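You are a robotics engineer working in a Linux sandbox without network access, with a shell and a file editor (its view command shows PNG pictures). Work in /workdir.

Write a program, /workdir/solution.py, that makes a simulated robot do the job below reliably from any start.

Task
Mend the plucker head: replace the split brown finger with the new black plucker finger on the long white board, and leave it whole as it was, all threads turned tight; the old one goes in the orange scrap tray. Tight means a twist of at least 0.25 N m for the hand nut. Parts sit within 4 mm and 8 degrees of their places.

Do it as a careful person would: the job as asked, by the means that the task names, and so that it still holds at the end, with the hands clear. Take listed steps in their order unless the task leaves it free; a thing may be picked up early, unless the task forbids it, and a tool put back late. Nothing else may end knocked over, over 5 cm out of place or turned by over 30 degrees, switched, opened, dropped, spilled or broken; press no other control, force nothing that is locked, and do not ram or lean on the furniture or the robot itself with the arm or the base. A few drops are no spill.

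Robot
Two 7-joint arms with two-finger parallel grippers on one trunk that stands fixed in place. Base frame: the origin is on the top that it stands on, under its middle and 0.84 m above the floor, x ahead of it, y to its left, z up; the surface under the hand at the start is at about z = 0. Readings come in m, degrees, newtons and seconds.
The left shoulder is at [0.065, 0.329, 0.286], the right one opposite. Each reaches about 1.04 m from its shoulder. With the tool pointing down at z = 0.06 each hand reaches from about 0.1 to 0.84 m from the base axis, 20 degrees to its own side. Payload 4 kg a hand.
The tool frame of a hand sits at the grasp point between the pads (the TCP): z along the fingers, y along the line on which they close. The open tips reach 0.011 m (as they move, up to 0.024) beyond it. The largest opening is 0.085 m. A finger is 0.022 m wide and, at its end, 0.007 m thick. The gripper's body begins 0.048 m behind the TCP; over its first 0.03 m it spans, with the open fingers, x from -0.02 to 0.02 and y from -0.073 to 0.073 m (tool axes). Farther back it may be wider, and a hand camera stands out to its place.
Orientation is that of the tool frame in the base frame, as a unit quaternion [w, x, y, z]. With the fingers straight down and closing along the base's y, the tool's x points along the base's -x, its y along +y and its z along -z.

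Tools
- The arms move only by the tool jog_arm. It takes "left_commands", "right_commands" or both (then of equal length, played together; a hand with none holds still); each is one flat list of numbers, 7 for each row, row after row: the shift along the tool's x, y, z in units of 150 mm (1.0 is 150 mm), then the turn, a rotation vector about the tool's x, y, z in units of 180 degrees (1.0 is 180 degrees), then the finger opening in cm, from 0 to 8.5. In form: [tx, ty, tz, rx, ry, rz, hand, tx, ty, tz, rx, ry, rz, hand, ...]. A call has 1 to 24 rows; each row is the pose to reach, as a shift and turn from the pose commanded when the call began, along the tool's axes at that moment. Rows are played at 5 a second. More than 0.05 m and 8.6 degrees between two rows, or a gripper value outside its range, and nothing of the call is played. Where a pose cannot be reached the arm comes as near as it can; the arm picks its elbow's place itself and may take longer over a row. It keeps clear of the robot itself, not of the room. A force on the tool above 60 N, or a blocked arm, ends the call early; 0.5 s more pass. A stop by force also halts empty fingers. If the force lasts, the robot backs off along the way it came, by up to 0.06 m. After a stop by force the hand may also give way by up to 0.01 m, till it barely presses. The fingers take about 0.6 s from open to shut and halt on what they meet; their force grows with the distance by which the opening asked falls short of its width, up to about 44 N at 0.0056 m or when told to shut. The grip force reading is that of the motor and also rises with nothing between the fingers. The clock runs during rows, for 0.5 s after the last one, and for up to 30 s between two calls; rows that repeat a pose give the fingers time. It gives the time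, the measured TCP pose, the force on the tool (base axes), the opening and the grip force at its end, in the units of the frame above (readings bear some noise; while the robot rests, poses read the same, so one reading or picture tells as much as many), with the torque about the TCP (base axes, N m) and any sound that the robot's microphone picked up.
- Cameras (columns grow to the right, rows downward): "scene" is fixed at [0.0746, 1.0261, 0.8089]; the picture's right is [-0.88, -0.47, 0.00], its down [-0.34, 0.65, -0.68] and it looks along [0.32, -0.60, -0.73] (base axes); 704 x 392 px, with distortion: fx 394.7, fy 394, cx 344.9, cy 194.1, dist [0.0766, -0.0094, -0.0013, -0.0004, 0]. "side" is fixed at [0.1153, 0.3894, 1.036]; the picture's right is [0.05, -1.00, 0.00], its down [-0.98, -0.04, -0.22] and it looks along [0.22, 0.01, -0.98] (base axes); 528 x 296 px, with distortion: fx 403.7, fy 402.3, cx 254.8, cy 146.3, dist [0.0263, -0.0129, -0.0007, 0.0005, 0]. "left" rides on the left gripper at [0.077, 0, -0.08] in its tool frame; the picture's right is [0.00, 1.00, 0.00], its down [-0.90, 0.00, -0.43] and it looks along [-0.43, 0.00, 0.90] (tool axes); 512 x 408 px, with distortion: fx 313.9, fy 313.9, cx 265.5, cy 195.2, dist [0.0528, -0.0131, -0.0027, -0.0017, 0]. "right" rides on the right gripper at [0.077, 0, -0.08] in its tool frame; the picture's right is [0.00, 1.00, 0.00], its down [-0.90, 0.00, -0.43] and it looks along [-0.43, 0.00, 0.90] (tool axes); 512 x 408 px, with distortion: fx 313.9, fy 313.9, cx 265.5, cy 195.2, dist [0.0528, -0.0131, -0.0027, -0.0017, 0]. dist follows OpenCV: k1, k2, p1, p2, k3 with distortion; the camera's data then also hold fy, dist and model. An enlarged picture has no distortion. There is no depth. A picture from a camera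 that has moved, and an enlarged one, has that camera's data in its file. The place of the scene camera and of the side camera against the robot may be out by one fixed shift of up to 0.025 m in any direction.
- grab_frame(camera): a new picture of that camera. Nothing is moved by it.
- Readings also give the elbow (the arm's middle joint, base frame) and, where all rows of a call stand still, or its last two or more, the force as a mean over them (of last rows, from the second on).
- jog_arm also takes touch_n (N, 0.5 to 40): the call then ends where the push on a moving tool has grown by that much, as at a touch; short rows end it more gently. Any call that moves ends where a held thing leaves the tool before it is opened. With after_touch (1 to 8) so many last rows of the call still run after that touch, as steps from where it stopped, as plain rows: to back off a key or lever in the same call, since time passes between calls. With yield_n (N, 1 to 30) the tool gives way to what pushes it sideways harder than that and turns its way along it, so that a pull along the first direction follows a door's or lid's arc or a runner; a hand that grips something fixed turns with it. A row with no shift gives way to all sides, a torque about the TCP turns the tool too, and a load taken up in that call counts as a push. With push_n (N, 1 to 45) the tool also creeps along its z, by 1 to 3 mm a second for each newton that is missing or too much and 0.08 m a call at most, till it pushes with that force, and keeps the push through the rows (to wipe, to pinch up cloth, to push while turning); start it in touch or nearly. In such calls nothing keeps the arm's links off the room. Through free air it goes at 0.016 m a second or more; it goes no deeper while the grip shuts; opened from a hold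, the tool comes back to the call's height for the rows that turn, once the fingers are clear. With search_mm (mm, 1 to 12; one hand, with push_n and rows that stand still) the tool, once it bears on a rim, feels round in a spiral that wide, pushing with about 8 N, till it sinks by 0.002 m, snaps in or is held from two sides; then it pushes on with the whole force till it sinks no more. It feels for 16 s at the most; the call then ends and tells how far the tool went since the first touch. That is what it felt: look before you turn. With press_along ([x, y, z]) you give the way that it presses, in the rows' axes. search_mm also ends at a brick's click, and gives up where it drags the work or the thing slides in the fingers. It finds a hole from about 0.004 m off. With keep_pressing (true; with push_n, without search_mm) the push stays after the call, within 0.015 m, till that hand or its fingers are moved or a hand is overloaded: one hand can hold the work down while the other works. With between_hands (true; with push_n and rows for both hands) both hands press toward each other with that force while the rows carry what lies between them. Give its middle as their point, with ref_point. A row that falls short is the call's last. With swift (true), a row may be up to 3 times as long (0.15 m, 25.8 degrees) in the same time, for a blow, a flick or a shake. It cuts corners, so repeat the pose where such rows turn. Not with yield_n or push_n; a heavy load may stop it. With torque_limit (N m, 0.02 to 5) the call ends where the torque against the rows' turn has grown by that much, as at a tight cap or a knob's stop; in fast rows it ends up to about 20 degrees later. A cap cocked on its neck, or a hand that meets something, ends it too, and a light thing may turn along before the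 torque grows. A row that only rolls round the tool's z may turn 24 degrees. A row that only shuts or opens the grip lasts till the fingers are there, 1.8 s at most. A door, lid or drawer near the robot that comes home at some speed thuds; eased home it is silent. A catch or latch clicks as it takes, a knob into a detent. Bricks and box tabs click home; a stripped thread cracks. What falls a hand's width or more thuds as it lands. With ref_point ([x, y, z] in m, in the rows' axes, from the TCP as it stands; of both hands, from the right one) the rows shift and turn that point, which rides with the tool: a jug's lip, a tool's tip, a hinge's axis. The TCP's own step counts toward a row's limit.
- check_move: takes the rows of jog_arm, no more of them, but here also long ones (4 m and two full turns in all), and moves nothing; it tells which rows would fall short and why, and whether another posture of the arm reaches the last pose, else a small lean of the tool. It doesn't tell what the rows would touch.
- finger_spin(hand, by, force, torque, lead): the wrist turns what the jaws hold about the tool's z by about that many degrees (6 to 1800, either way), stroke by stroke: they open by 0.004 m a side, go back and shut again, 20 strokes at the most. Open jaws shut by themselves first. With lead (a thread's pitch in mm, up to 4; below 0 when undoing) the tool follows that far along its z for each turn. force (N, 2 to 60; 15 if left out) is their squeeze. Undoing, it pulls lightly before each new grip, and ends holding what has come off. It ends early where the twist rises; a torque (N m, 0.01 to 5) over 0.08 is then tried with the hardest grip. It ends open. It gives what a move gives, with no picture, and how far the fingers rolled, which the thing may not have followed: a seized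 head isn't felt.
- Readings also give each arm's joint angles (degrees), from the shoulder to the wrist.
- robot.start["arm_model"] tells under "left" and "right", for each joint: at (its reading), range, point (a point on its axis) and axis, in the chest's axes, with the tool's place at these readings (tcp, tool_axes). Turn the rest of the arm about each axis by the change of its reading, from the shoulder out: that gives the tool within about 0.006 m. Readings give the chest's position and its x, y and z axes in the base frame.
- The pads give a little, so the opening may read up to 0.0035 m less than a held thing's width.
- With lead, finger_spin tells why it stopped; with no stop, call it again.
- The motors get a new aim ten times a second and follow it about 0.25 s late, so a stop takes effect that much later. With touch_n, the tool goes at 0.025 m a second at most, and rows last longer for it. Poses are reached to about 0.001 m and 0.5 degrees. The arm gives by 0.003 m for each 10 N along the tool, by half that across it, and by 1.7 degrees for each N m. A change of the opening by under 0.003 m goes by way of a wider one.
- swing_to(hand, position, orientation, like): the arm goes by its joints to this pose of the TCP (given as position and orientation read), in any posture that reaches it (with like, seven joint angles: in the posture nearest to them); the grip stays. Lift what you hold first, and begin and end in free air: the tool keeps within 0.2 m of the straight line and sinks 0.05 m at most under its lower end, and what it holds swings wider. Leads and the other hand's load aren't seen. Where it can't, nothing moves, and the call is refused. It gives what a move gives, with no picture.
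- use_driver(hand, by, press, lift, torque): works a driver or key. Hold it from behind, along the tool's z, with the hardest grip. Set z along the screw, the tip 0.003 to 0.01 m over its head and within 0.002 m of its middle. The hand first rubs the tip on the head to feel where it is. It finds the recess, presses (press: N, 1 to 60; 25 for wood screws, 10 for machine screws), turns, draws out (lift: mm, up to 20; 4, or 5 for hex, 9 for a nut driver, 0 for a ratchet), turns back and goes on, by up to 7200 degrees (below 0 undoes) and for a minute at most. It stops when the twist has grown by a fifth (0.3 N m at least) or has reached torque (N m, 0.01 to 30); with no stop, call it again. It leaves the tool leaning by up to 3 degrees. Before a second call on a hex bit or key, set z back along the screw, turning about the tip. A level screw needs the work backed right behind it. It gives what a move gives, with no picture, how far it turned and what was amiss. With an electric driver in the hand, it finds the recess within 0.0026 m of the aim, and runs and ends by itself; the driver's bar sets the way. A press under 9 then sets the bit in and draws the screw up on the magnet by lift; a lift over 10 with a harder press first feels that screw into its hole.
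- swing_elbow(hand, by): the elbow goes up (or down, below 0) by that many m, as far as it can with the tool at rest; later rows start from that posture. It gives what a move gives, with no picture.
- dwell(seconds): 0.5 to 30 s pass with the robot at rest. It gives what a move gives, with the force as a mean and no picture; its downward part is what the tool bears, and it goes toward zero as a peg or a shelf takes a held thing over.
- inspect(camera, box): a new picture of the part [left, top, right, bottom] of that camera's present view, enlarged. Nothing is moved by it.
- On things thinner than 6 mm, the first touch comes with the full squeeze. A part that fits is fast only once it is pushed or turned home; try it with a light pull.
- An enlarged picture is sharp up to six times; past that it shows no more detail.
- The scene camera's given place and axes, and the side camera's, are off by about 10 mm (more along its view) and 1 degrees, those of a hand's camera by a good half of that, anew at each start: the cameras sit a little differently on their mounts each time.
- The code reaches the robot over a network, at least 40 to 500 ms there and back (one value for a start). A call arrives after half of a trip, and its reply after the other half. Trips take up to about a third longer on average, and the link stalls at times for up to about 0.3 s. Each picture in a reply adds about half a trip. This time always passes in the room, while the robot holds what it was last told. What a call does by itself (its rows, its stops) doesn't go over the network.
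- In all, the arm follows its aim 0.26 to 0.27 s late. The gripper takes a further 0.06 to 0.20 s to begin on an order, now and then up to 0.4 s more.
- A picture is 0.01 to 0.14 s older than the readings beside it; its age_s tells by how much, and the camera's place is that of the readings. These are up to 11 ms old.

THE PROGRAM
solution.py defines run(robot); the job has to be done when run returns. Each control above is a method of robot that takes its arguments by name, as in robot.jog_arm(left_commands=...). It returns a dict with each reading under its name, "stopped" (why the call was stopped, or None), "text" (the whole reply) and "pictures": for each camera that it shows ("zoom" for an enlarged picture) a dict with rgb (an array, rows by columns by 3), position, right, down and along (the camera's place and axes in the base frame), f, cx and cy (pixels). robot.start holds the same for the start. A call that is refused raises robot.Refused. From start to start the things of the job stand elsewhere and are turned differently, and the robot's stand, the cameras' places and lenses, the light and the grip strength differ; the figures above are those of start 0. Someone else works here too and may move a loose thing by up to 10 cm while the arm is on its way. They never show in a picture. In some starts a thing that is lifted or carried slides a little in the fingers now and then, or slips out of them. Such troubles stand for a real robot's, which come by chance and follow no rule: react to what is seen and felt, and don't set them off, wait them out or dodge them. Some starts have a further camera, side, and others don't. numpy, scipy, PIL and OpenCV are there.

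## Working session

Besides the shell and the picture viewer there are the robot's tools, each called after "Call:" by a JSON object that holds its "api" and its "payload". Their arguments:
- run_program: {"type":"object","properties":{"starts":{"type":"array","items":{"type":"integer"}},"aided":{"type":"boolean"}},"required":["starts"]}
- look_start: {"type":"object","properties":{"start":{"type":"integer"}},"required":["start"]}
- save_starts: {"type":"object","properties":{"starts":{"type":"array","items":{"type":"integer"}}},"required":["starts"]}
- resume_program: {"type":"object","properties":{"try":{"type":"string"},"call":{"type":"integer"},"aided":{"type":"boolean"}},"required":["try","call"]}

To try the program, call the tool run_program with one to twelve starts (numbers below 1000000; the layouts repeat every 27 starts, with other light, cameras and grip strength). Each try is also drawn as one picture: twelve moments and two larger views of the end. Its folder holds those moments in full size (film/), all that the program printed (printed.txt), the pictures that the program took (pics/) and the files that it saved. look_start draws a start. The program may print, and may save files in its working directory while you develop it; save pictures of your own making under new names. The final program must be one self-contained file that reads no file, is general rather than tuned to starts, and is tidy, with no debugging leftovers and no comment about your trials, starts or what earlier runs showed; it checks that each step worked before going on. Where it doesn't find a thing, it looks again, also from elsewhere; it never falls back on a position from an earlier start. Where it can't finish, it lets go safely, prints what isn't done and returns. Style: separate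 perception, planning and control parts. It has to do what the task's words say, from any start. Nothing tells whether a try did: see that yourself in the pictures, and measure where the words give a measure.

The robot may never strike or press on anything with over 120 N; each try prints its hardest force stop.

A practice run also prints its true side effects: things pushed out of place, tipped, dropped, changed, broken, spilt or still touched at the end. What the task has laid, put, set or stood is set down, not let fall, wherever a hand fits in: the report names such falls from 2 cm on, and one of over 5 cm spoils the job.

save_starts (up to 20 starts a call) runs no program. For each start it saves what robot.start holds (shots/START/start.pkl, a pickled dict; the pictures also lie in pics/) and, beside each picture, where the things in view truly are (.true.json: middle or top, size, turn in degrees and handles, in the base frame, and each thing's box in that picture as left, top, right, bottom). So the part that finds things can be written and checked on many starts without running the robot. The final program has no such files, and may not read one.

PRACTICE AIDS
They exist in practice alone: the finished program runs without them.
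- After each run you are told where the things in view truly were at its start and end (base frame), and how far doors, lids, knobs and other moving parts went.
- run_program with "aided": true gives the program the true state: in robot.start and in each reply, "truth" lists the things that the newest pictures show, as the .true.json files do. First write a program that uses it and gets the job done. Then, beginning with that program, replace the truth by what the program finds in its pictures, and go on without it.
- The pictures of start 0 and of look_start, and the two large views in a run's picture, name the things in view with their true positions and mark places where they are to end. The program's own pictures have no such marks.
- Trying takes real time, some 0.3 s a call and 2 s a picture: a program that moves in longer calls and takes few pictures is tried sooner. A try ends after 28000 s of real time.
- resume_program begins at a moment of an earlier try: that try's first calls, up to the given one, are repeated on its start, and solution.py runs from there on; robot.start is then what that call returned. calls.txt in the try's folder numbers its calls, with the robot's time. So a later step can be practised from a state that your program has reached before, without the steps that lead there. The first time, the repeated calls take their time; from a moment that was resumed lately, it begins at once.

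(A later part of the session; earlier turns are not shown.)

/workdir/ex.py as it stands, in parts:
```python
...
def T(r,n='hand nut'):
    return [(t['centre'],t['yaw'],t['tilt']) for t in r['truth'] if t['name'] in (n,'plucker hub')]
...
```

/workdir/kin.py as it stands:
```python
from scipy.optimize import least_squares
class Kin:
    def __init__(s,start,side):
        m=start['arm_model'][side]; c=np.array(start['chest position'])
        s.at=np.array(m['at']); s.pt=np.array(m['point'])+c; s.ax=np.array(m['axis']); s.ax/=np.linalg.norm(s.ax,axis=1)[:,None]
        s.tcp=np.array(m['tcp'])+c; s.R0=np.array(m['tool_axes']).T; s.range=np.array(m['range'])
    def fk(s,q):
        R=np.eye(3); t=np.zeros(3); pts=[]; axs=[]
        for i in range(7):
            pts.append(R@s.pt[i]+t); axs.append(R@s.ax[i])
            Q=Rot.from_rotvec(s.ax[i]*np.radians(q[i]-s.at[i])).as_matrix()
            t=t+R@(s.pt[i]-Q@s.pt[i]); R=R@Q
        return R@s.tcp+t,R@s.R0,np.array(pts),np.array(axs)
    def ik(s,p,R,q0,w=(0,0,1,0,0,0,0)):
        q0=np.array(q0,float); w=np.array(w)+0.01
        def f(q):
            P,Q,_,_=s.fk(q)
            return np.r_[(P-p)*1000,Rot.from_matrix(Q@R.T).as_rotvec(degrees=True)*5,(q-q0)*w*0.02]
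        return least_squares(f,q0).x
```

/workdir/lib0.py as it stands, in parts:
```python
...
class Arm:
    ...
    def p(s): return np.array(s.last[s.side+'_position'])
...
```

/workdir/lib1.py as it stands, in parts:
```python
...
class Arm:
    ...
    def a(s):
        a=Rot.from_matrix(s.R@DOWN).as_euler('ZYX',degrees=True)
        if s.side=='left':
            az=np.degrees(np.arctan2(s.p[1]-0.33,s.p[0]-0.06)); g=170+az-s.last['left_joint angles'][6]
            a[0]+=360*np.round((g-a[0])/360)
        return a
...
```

View /workdir/tmp/a.png

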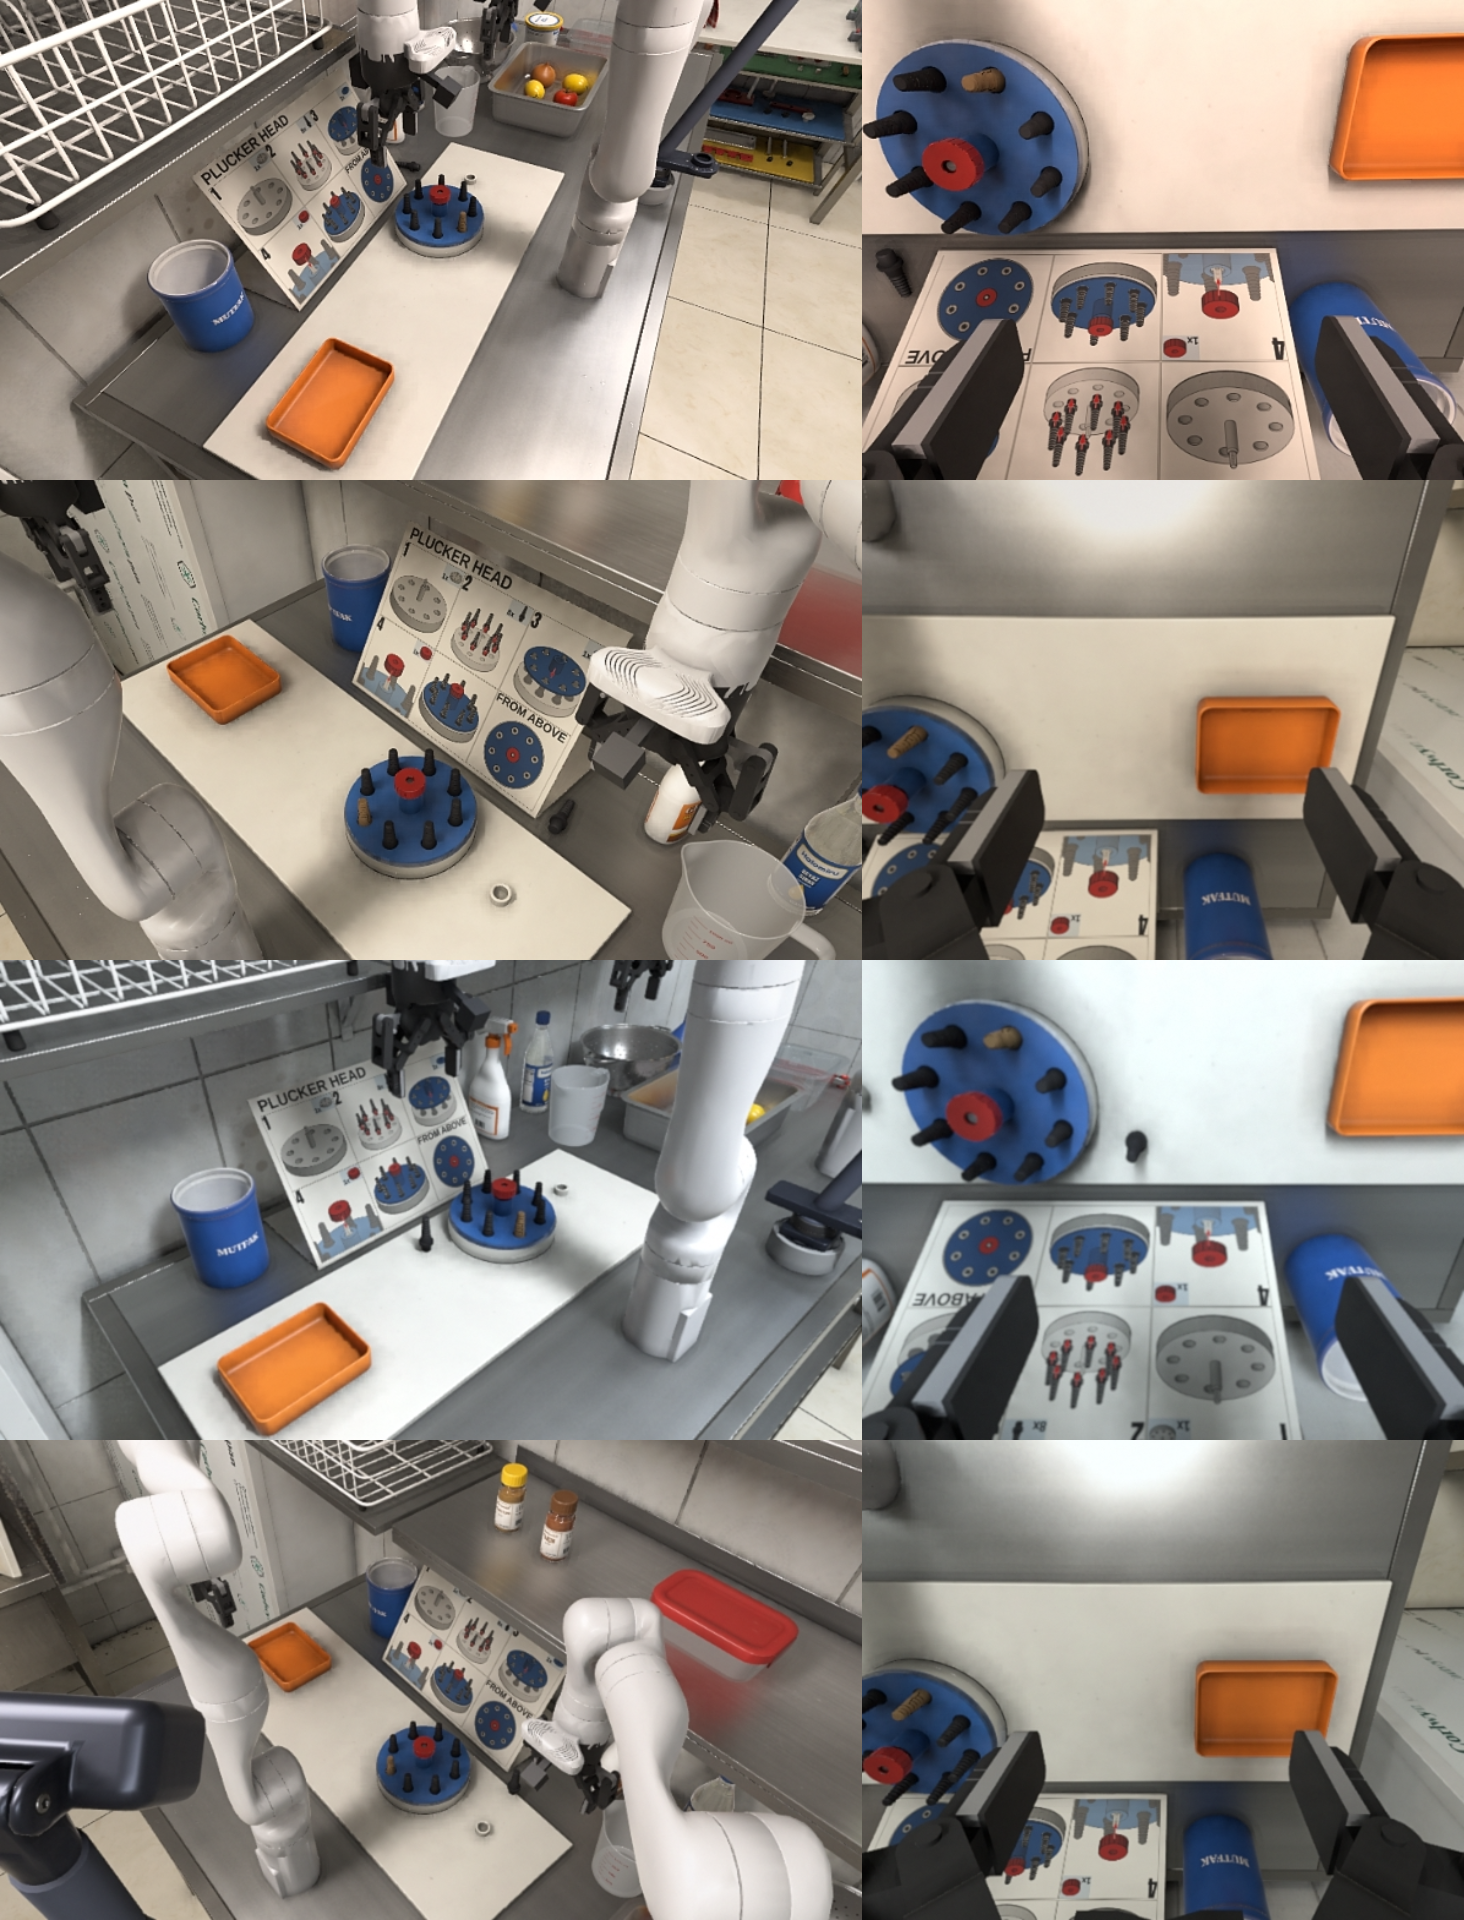

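```bash
cd /workdir; grep -l "left the tool" runs/*/log.txt runs/*/printed.txt runs/*/calls.txt 2>/dev/null; grep -h -B3 -A2 "left the tool\|held thing" runs/*/log.txt runs/*/printed.txt | cut -c1-260; ls runs/012_start4 runs/010_start1; python3 - <<'E'
import pickle,glob
for f in sorted(glob.glob('runs/010_*/out.pkl')):
    o=pickle.load(open(f,'rb'))
    print(f[5:17],[(d['tag'],d['p'].round(3).tolist(),[(t['centre'],t['tilt']) for t in d['truth'] if t['name']=='black plucker finger' and abs(((t['centre'][0]-.37)**2+(t['centre'][1]-.33)**2)**.5-.068)>0.004]) for d in o[-2:]])
E
```

```text
runs/012_start4/log.txt
runs/010_start2/printed.txt
runs/010_start5/printed.txt
runs/012_start4/printed.txt
elbow | t 233.7 p [0.33, 0.3999, 0.1606] e [ 0.  -0.1  0.6] ea [ 0.1 -0.1 -0.2] F [ 0.4  0.3 -0.6] M [-0.01, -0.01, 0.03] w 0.0417 gf 34.9 J [27, 11, 48, 129, -11, 43, 9]  
   shot 3 nut held [('hand nut', [0.33, 0.4, 0.146], 110.0, 0)]
go [0.235 0.45  0.15 ] [214.4   0. ]  | t 235.4 p [0.2349, 0.4508, 0.1499] e [-0.1  0.8 -0.1] ea [ 0.1  0.  -0.1] F [ 0.3 -0.4  0.3] M [0.0, -0.04, 0.01] w 0.0417 gf 34.4 J [19, 1, 57, 140, -2, 38, 4]  
go [0.235 0.45  0.05 ] [214.4   0. ]  | t 238.9 p [0.2351, 0.4509, 0.1499] e [0. 0. 0.] ea [ 0.1  0.  -0.1] F [ 0.  -0.2 -0.3] M [0.01, -0.01, 0.04] w 0.0003 gf 26.6 J [-53, 3, -18, 138, 1, 38, -1] stopped in row 1 (left hand): the held thing left the tool;  s
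--
## shut t 25.9 w 0.0178 ([0.3, 0.182, 0.049], 'tilt', 3, 'yaw', 40.0, 'rel', array([ 0.3, -0.1, 15.6])) None 
## lift t 27.1 w 0.0178 ([0.299, 0.182, 0.08], 'tilt', 3, 'yaw', 40.0, 'rel', array([-0.1, -0.9, 15.4])) None 
## lift2 t 28.8 w 0.0054 ([0.293, 0.157, 0.046], 'tilt', 41, 'yaw', 43.0, 'rel', array([  8.2,  23.5, 109.5])) None 
## carry t 29.9 w 0.0 ([0.289, 0.135, 0.025], 'tilt', 98, 'yaw', -25.0, 'rel', array([ 16.7,  44.1, 129.9])) stopped in row 2 (left hand): the held thing left the tool; the commanded pose is now the measured one stopped in row 2 (left hand): the held thing lef
## carry t 34.4 w 0.0 ([0.289, 0.135, 0.025], 'tilt', 98, 'yaw', -25.0, 'rel', array([-64.5, -41.9, 130.3])) None 
## carry t 37.2 w 0.0 ([0.289, 0.135, 0.025], 'tilt', 98, 'yaw', -25.0, 'rel', array([-365.1,  -39.1,  130.2])) None 
--
## lift2 t 26.7 w 0.0172 ([0.427, 0.089, 0.135], 'tilt', 1, 'yaw', -128.0, 'rel', array([ 0.7,  0.7, 19.5])) None 
## carry t 30.8 w 0.0172 ([0.388, 0.45, 0.064], 'tilt', 0, 'yaw', -77.0, 'rel', array([-72.1,  57.8,  76.3])) None 
## carry t 33.3 w 0.0167 ([0.388, 0.45, 0.064], 'tilt', 0, 'yaw', -77.0, 'rel', array([220.4,  55.3, 149.9])) None 
## carry t 35.9 w 0.0 ([0.388, 0.45, 0.064], 'tilt', 0, 'yaw', -77.0, 'rel', array([-62.9,  60.8,  77.6])) stopped in row 8 (left hand): the held thing left the tool; the commanded pose is now the measured one stopped in row 8 (left hand): the held thing left 
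## carry t 39.1 w 0.0 ([0.388, 0.45, 0.064], 'tilt', 0, 'yaw', -77.0, 'rel', array([221. ,  58.9, 149.1])) None 
--
HALT stopped in row 1 (left hand): the held thing left the tool; the commanded pose is now the measured one
runs/010_start1:
calls.txt
film.png
out.pkl
printed.txt
solution.py

runs/012_start4:
calls.txt
film
film.png
log.txt
out.pkl
pics
printed.txt
solution.py
010_start0/o [('held', [0.33, 0.5, 0.156], [([0.33, 0.5, 0.14], 0)]), ('held', [0.33, 0.199, 0.156], [([0.33, 0.2, 0.139], 1)])]
010_start1/o [('held', [0.328, 0.501, 0.155], [([0.328, 0.511, 0.141], 1)]), ('held', [0.33, 0.199, 0.157], [([0.33, 0.208, 0.142], 1)])]
010_start13/ [('held', [0.327, 0.5, 0.156], [([0.327, 0.497, 0.142], 3)]), ('held', [0.334, 0.204, 0.155], [([0.334, 0.201, 0.14], 3)])]
010_start2/o [('held', [0.33, 0.5, 0.156], [([0.289, 0.135, 0.025], 98)]), ('held', [0.331, 0.2, 0.154], [([0.289, 0.135, 0.025], 98)])]
010_start3/o [('held', [0.327, 0.501, 0.154], [([0.369, 0.339, 0.064], 0), ([0.4, 0.381, 0.064], 0), ([0.392, 0.432, 0.064], 0), ([0.35, 0.463, 0.064], 0), ([0.299, 0.455, 0.064], 0), ([0.327, 0.501, 0.134], 62), ([0.276, 0.362, 0.064], 0), ([0.318, 0.331, 0.064], 0)]), ('held', [0.33, 0.2, 0.156], [([0.369, 0.339, 0.064], 0), ([0.4, 0.381, 0.064], 0), ([0.392, 0.432, 0.064], 0), ([0.35, 0.463, 0.064], 0), ([0.299, 0.455, 0.064], 0), ([0.33, 0.2, 0.136], 62), ([0.276, 0.362, 0.064], 0), ([0.318, 0.331, 0.064], 0)])]
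010_start5/o [('held', [0.327, 0.492, 0.154], [([0.371, 0.355, 0.064], 0), ([0.399, 0.399, 0.064], 0), ([0.388, 0.45, 0.064], 0), ([0.344, 0.478, 0.064], 0), ([0.293, 0.467, 0.064], 0), ([0.323, 0.489, 0.064], 100), ([0.276, 0.372, 0.064], 0), ([0.32, 0.344, 0.064], 0)]), ('held', [0.33, 0.198, 0.152], [([0.371, 0.355, 0.064], 0), ([0.399, 0.399, 0.064], 0), ([0.388, 0.45, 0.064], 0), ([0.344, 0.478, 0.064], 0), ([0.293, 0.467, 0.064], 0), ([0.323, 0.489, 0.064], 100), ([0.276, 0.372, 0.064], 0), ([0.32, 0.344, 0.064], 0)])]
010_start7/o [('held', [0.333, 0.499, 0.155], [([0.333, 0.491, 0.14], 1)]), ('held', [0.328, 0.201, 0.157], [([0.328, 0.194, 0.141], 1)])]
010_start9/o [('held', [0.33, 0.5, 0.154], [([0.33, 0.501, 0.139], 4)]), ('held', [0.33, 0.199, 0.155], [([0.329, 0.2, 0.14], 4)])]
```

```bash
cd /workdir; python3 - <<'E'
import cv2,numpy as np,glob
ims=[]
for s in (18,1,19,11,3,5,7,9,12):
    im=cv2.imread(f'shots/{s}/pics/000_scene.png'); ims.append(im)
cv2.imwrite('tmp/a.png',np.vstack([np.hstack([cv2.resize(i,(704,392)) for i in ims[k:k+3]]) for k in (0,3,6)]))
E
```

```text
(no output)
```

View /workdir/tmp/a.png

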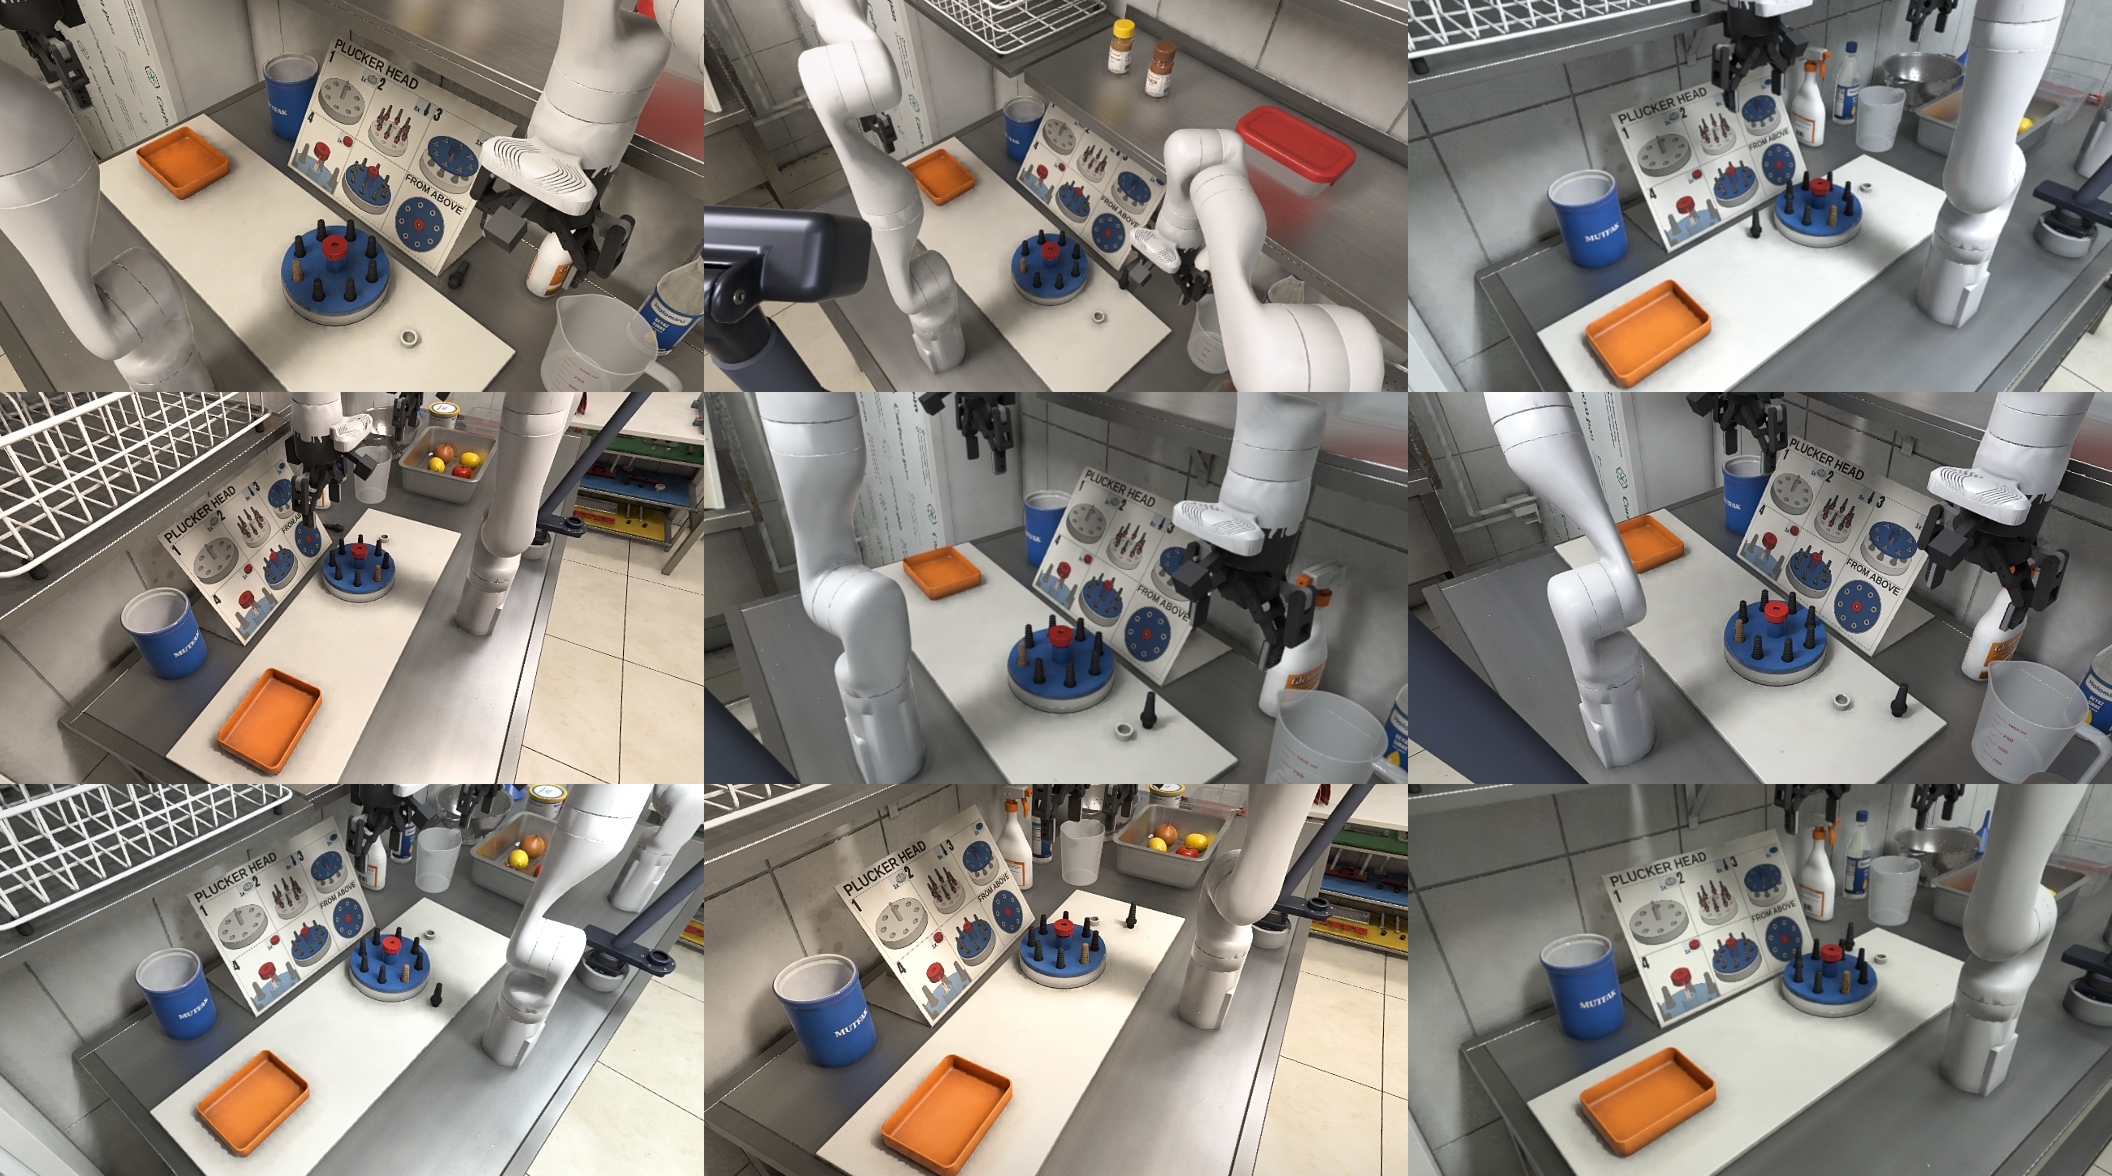

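```bash
cd /workdir; python3 - <<'E'
import pickle,numpy as np
exec(open('lib0.py').read()); exec(open('kin.py').read())
np.set_printoptions(suppress=True,precision=3,linewidth=200)
from scipy.spatial.transform import Rotation as Rot
for s in range(27):
    a=pickle.load(open(f'shots/{s}/start.pkl','rb')); p=a['pictures']['left']
    K=Kin(a,'left'); q0=np.array(a['left_joint angles'])
    out=[]
    for q1 in ([-15,0,0,120,0,60,105],[0,-12,0,130,0,40,0],[0,-5,0,120,0,65,0]):
        W=[];T=[]
        for t in np.linspace(0,1,40):
            P,R,pts,ax=K.fk(q0+(np.array(q1)-q0)*t); W.append(pts[5]); T.append(P)
        W=np.array(W);T=np.array(T)
        out.append((round(float((W[:,0]+0.03*(W[:,1]>0.45)).max()),3),round(float(T[:,0].max()),2),round(float(T[:,2].min()),2)))
    print(s,p['rgb'].shape[:2],p['f'],p.get('model'),np.array(a['left_position']).round(2),q0.round().astype(int),out,np.array(a['right_position']).round(2),np.array(a['right_joint angles']).round().astype(int)[:3])
E
```

```text
0 (408, 512) 313.9 radial [0.37 0.4  0.37] [ 98 -32  70  96  30  95 153] [(0.373, 0.37, 0.24), (0.373, 0.37, 0.26), (0.373, 0.37, 0.26)] [0.37 0.07 0.34] [56 27  7]
1 (408, 512) 313.9 radial [0.16 0.66 0.35] [ -88    5  -17   93    2   82 -109] [(0.352, 0.32, 0.24), (0.317, 0.37, 0.26), (0.349, 0.32, 0.26)] [0.37 0.03 0.31] [49 24  0]
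2 (408, 512) 313.9 radial [0.37 0.4  0.37] [ 94 -29  72  96  27  93 157] [(0.371, 0.37, 0.24), (0.371, 0.37, 0.26), (0.371, 0.37, 0.26)] [0.37 0.05 0.31] [51 25  0]
3 (408, 512) 313.9 radial [0.34 0.51 0.37] [ -19    2   14   93    0   85 -147] [(0.375, 0.34, 0.24), (0.371, 0.38, 0.26), (0.376, 0.35, 0.26)] [0.38 0.02 0.29] [47 23 -1]
4 (408, 512) 313.9 radial [0.35 0.54 0.37] [ -17    6   22   88   -2   86 -141] [(0.387, 0.36, 0.24), (0.384, 0.39, 0.26), (0.39, 0.36, 0.26)] [0.37 0.07 0.31] [53 28  1]
5 (408, 512) 313.9 radial [0.36 0.4  0.37] [ 95 -32  68  96  30  96 153] [(0.364, 0.36, 0.24), (0.364, 0.37, 0.26), (0.364, 0.36, 0.26)] [0.38 0.02 0.34] [48 22  1]
6 (408, 512) 313.9 radial [0.34 0.42 0.37] [ -30   -2  -11   97    0   85 -162] [(0.344, 0.34, 0.24), (0.344, 0.37, 0.26), (0.344, 0.34, 0.26)] [0.37 0.06 0.32] [51 26  1]
7 (408, 512) 313.9 radial [0.37 0.4  0.37] [  77   11  106   96  -11   87 -150] [(0.382, 0.37, 0.24), (0.376, 0.38, 0.26), (0.383, 0.37, 0.26)] [0.37 0.05 0.3 ] [50 25  0]
8 (408, 512) 313.9 radial [0.37 0.39 0.37] [109 -46  60  96  40 107 136] [(0.374, 0.37, 0.24), (0.374, 0.37, 0.26), (0.374, 0.37, 0.26)] [0.37 0.07 0.28] [52 29  0]
9 (408, 512) 313.9 radial [0.33 0.43 0.37] [ -31   -3   -9   98    0   85 -159] [(0.335, 0.33, 0.24), (0.331, 0.37, 0.26), (0.333, 0.33, 0.26)] [0.37 0.07 0.24] [51 29 -1]
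10 (408, 512) 313.9 radial [0.35 0.46 0.37] [ -16    1    9   94    0   85 -155] [(0.383, 0.35, 0.24), (0.383, 0.37, 0.26), (0.383, 0.35, 0.26)] [0.38 0.01 0.32] [47 21  0]
11 (408, 512) 313.9 radial [0.36 0.51 0.34] [ -10    5   24   94   -2   81 -145] [(0.387, 0.36, 0.24), (0.387, 0.38, 0.26), (0.389, 0.36, 0.26)] [0.37 0.06 0.3 ] [53 27  3]
12 (408, 512) 313.9 radial [0.38 0.39 0.37] [  -1    1   10   94    0   85 -168] [(0.377, 0.38, 0.24), (0.377, 0.38, 0.26), (0.377, 0.38, 0.26)] [0.37 0.03 0.3 ] [49 24  0]
13 (408, 512) 313.9 radial [0.38 0.39 0.33] [108 -46  64 101  41 100 136] [(0.377, 0.38, 0.24), (0.377, 0.38, 0.26), (0.377, 0.38, 0.26)] [0.38 0.02 0.29] [48 23  0]
14 (408, 512) 313.9 radial [0.35 0.52 0.37] [ -15    4   20   91   -2   85 -145] [(0.383, 0.35, 0.24), (0.38, 0.38, 0.26), (0.385, 0.36, 0.26)] [0.37 0.07 0.33] [52 27  1]
15 (408, 512) 313.9 radial [0.35 0.54 0.37] [ -20    6   18   89   -2   86 -141] [(0.383, 0.35, 0.24), (0.379, 0.38, 0.26), (0.386, 0.36, 0.26)] [0.38 0.01 0.27] [47 23  0]
16 (408, 512) 313.9 radial [0.36 0.41 0.37] [ -17    0   -2   95    0   85 -165] [(0.359, 0.36, 0.24), (0.359, 0.37, 0.26), (0.359, 0.36, 0.26)] [0.37 0.04 0.36] [52 24  5]
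17 (408, 512) 313.9 radial [0.35 0.42 0.37] [ -17   -2    0   97    0   85 -163] [(0.348, 0.35, 0.24), (0.348, 0.37, 0.26), (0.348, 0.35, 0.26)] [0.37 0.05 0.33] [52 25  4]
18 (408, 512) 313.9 radial [0.16 0.65 0.36] [ -98    5  -28   92    2   83 -110] [(0.352, 0.32, 0.24), (0.319, 0.37, 0.26), (0.348, 0.32, 0.26)] [0.37 0.04 0.36] [53 24  6]
19 (408, 512) 313.9 radial [0.35 0.52 0.37] [ -10    4   25   90   -2   85 -145] [(0.385, 0.36, 0.24), (0.384, 0.38, 0.26), (0.387, 0.36, 0.26)] [0.38 0.01 0.35] [48 21  1]
20 (408, 512) 313.9 radial [0.34 0.42 0.36] [ -20   -2   -1   98    0   84 -161] [(0.34, 0.34, 0.24), (0.339, 0.37, 0.26), (0.34, 0.34, 0.26)] [0.38 0.02 0.34] [49 22  1]
21 (408, 512) 313.9 radial [0.37 0.45 0.37] [  -1    2   22   93   -1   85 -157] [(0.397, 0.37, 0.24), (0.397, 0.38, 0.26), (0.397, 0.37, 0.26)] [0.37 0.06 0.29] [52 26  2]
22 (408, 512) 313.9 radial [0.36 0.41 0.29] [-127  -27  -79  107  -27   80 -126] [(0.355, 0.36, 0.24), (0.355, 0.37, 0.26), (0.355, 0.36, 0.26)] [0.37 0.04 0.32] [52 24  5]
23 (408, 512) 313.9 radial [0.35 0.51 0.36] [  -9    4   25   92   -2   84 -146] [(0.384, 0.35, 0.24), (0.383, 0.38, 0.26), (0.385, 0.36, 0.26)] [0.38 0.03 0.34] [50 23  2]
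24 (408, 512) 313.9 radial [0.34 0.43 0.36] [ -27   -2   -7   99    0   84 -160] [(0.338, 0.34, 0.24), (0.337, 0.37, 0.26), (0.338, 0.34, 0.26)] [0.37 0.06 0.27] [51 28  0]
25 (408, 512) 313.9 radial [0.34 0.53 0.37] [ -23    4   14   91   -1   85 -144] [(0.375, 0.35, 0.24), (0.369, 0.38, 0.26), (0.378, 0.35, 0.26)] [0.37 0.07 0.32] [52 28  0]
26 (408, 512) 313.9 radial [0.36 0.51 0.3 ] [  -5    7   31  102   -4   72 -143] [(0.388, 0.36, 0.24), (0.388, 0.38, 0.26), (0.388, 0.36, 0.26)] [0.37 0.07 0.36] [53 27  1]
```

Call:
{"api": "save_starts", "payload": {"starts": [27,38,45,999,5012]}}

```text
shots/27: start.pkl, pics/000_scene.true.json, pics/000_right.true.json, pics/000_left.true.json, pics/000_side.true.json
shots/38: start.pkl, pics/000_scene.true.json, pics/000_right.true.json, pics/000_left.true.json, pics/000_side.true.json
shots/45: start.pkl, pics/000_scene.true.json, pics/000_right.true.json, pics/000_left.true.json, pics/000_side.true.json
shots/999: start.pkl, pics/000_scene.true.json, pics/000_right.true.json, pics/000_left.true.json, pics/000_side.true.json
shots/5012: start.pkl, pics/000_scene.true.json, pics/000_right.true.json, pics/000_left.true.json, pics/000_side.true.json
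```

```bash
cd /workdir; python3 - <<'E'
import pickle,numpy as np,json
for s in (0,27,999,11,38,18,45,17,5012):
    a=pickle.load(open(f'shots/{s}/start.pkl','rb')); p=a['pictures']['left']
    T={}
    for c in ('scene','left','right','side'):
        try: t=json.load(open(f'shots/{s}/pics/000_{c}.true.json'))
        except Exception: continue
        t=t if isinstance(t,list) else t.get('things',t)
        for x in t:
            if x['name'] in('plucker hub','split brown finger','plucker scrap'): T[x['name'][-5:]]=x.get('centre',x.get('top'))
            if x['name']=='black plucker finger' and np.hypot(x['centre'][0]-.37,x['centre'][1]-.33)>0.08: T['spare']=(x['centre'],x['tilt'],x['yaw'])
    print(s,s%27,p['rgb'].shape[:2],p['f'],p['cx'],p['cy'],p['dist'],np.array(a['left_position']).round(3),np.array(a['left_joint angles']).round(),T)
E
```

```text
0 0 (408, 512) 313.9 265.5 195.2 [ 0.0528 -0.0131 -0.0027 -0.0017  0.    ] [0.374 0.395 0.37 ] [ 98. -32.  70.  96.  30.  95. 153.] {'spare': ([0.299, 0.186, 0.049], 0, -97.0), 'inger': [0.307, 0.356, 0.064], 'scrap': [0.34, 0.77, 0.018], 'r hub': [0.37, 0.33, 0.061]}
27 0 (408, 512) 313.9 265.5 195.2 [ 0.0528 -0.0131 -0.0027 -0.0017  0.    ] [0.165 0.654 0.327] [-103.    7.  -35.   97.    4.   78. -112.] {'spare': ([0.299, 0.186, 0.049], 0, -97.0), 'inger': [0.307, 0.356, 0.064], 'scrap': [0.34, 0.77, 0.018]}
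999 0 (408, 512) 313.9 265.5 195.2 [ 0.0528 -0.0131 -0.0027 -0.0017  0.    ] [0.352 0.511 0.37 ] [ -13.    4.   20.   91.   -1.   85. -146.] {'spare': ([0.299, 0.186, 0.049], 0, -97.0), 'inger': [0.307, 0.356, 0.064], 'scrap': [0.34, 0.77, 0.018]}
11 11 (408, 512) 313.9 265.5 195.2 [ 0.0528 -0.0131 -0.0027 -0.0017  0.    ] [0.358 0.515 0.345] [ -10.    5.   24.   94.   -2.   81. -145.] {'spare': ([0.537, 0.167, 0.01], 98, -99.0), 'inger': [0.307, 0.356, 0.064], 'scrap': [0.34, 0.77, 0.018]}
38 11 (408, 512) 313.9 265.5 195.2 [ 0.0528 -0.0131 -0.0027 -0.0017  0.    ] [0.368 0.4   0.37 ] [  77.   11.  106.   96.  -11.   87. -150.] {'spare': ([0.537, 0.167, 0.01], 98, -99.0), 'inger': [0.307, 0.356, 0.064], 'scrap': [0.34, 0.77, 0.018]}
18 18 (408, 512) 313.9 265.5 195.2 [ 0.0528 -0.0131 -0.0027 -0.0017  0.    ] [0.165 0.654 0.358] [ -98.    5.  -28.   92.    2.   83. -110.] {'spare': ([0.538, 0.183, 0.011], 98, -159.0), 'inger': [0.307, 0.356, 0.064], 'scrap': [0.34, 0.77, 0.018]}
45 18 (408, 512) 313.9 265.5 195.2 [ 0.0528 -0.0131 -0.0027 -0.0017  0.    ] [0.335 0.428 0.368] [ -31.   -3.  -10.   98.   -0.   85. -159.] {'spare': ([0.538, 0.183, 0.011], 98, -159.0), 'inger': [0.307, 0.356, 0.064], 'scrap': [0.34, 0.77, 0.018]}
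17 17 (408, 512) 313.9 265.5 195.2 [ 0.0528 -0.0131 -0.0027 -0.0017  0.    ] [0.348 0.417 0.37 ] [ -17.   -2.    0.   97.    0.   85. -163.] {'spare': ([0.455, 0.112, 0.049], 0, -154.0), 'inger': [0.307, 0.356, 0.064], 'scrap': [0.34, 0.77, 0.018]}
5012 17 (408, 512) 313.9 265.5 195.2 [ 0.0528 -0.0131 -0.0027 -0.0017  0.    ] [0.318 0.44  0.362] [ -35.   -4.  -10.  100.   -1.   84. -155.] {'spare': ([0.455, 0.112, 0.049], 0, -154.0), 'inger': [0.307, 0.356, 0.064], 'scrap': [0.34, 0.77, 0.018]}
```

```bash
cd /workdir; ls runs/012_start4/pics runs/012_start4/film; tail -5 runs/012_start4/printed.txt | cut -c1-300; python3 - <<'E'
import cv2,glob,numpy as np,pickle
o=pickle.load(open('runs/012_start4/out.pkl','rb')); print([d['tag'] for d in o])
f=sorted(glob.glob('runs/012_start4/film/*'))
ims=[cv2.imread(x) for x in f[-2:]]; print([i.shape for i in ims])
cv2.imwrite('tmp/a.png',np.hstack([cv2.resize(i,(1000,int(1000*ims[0].shape[0]/ims[0].shape[1]))) for i in ims]))
E
```

```text
runs/012_start4/film:
00_0s.png
01_16s.png
02_16s.png
03_22s.png
04_85s.png
05_85s.png
06_156s.png
07_156s.png
08_225s.png
09_239s.png
10_239s.png
11_239s.png

runs/012_start4/pics:
000_left.json
000_left.png
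000_right.json
000_right.png
000_scene.json
000_scene.png
000_side.json
000_side.png
004_left.json
004_left.png
006_left.json
006_left.png
008_left.json
008_left.png
021_left.json
021_left.png
022_zoom.json
022_zoom.png
HALT stopped in row 1 (left hand): the held thing left the tool; the commanded pose is now the measured one
['survey', 'survey', 'nut pre', 'nut held']
[(400, 640, 3), (400, 640, 3)]
```

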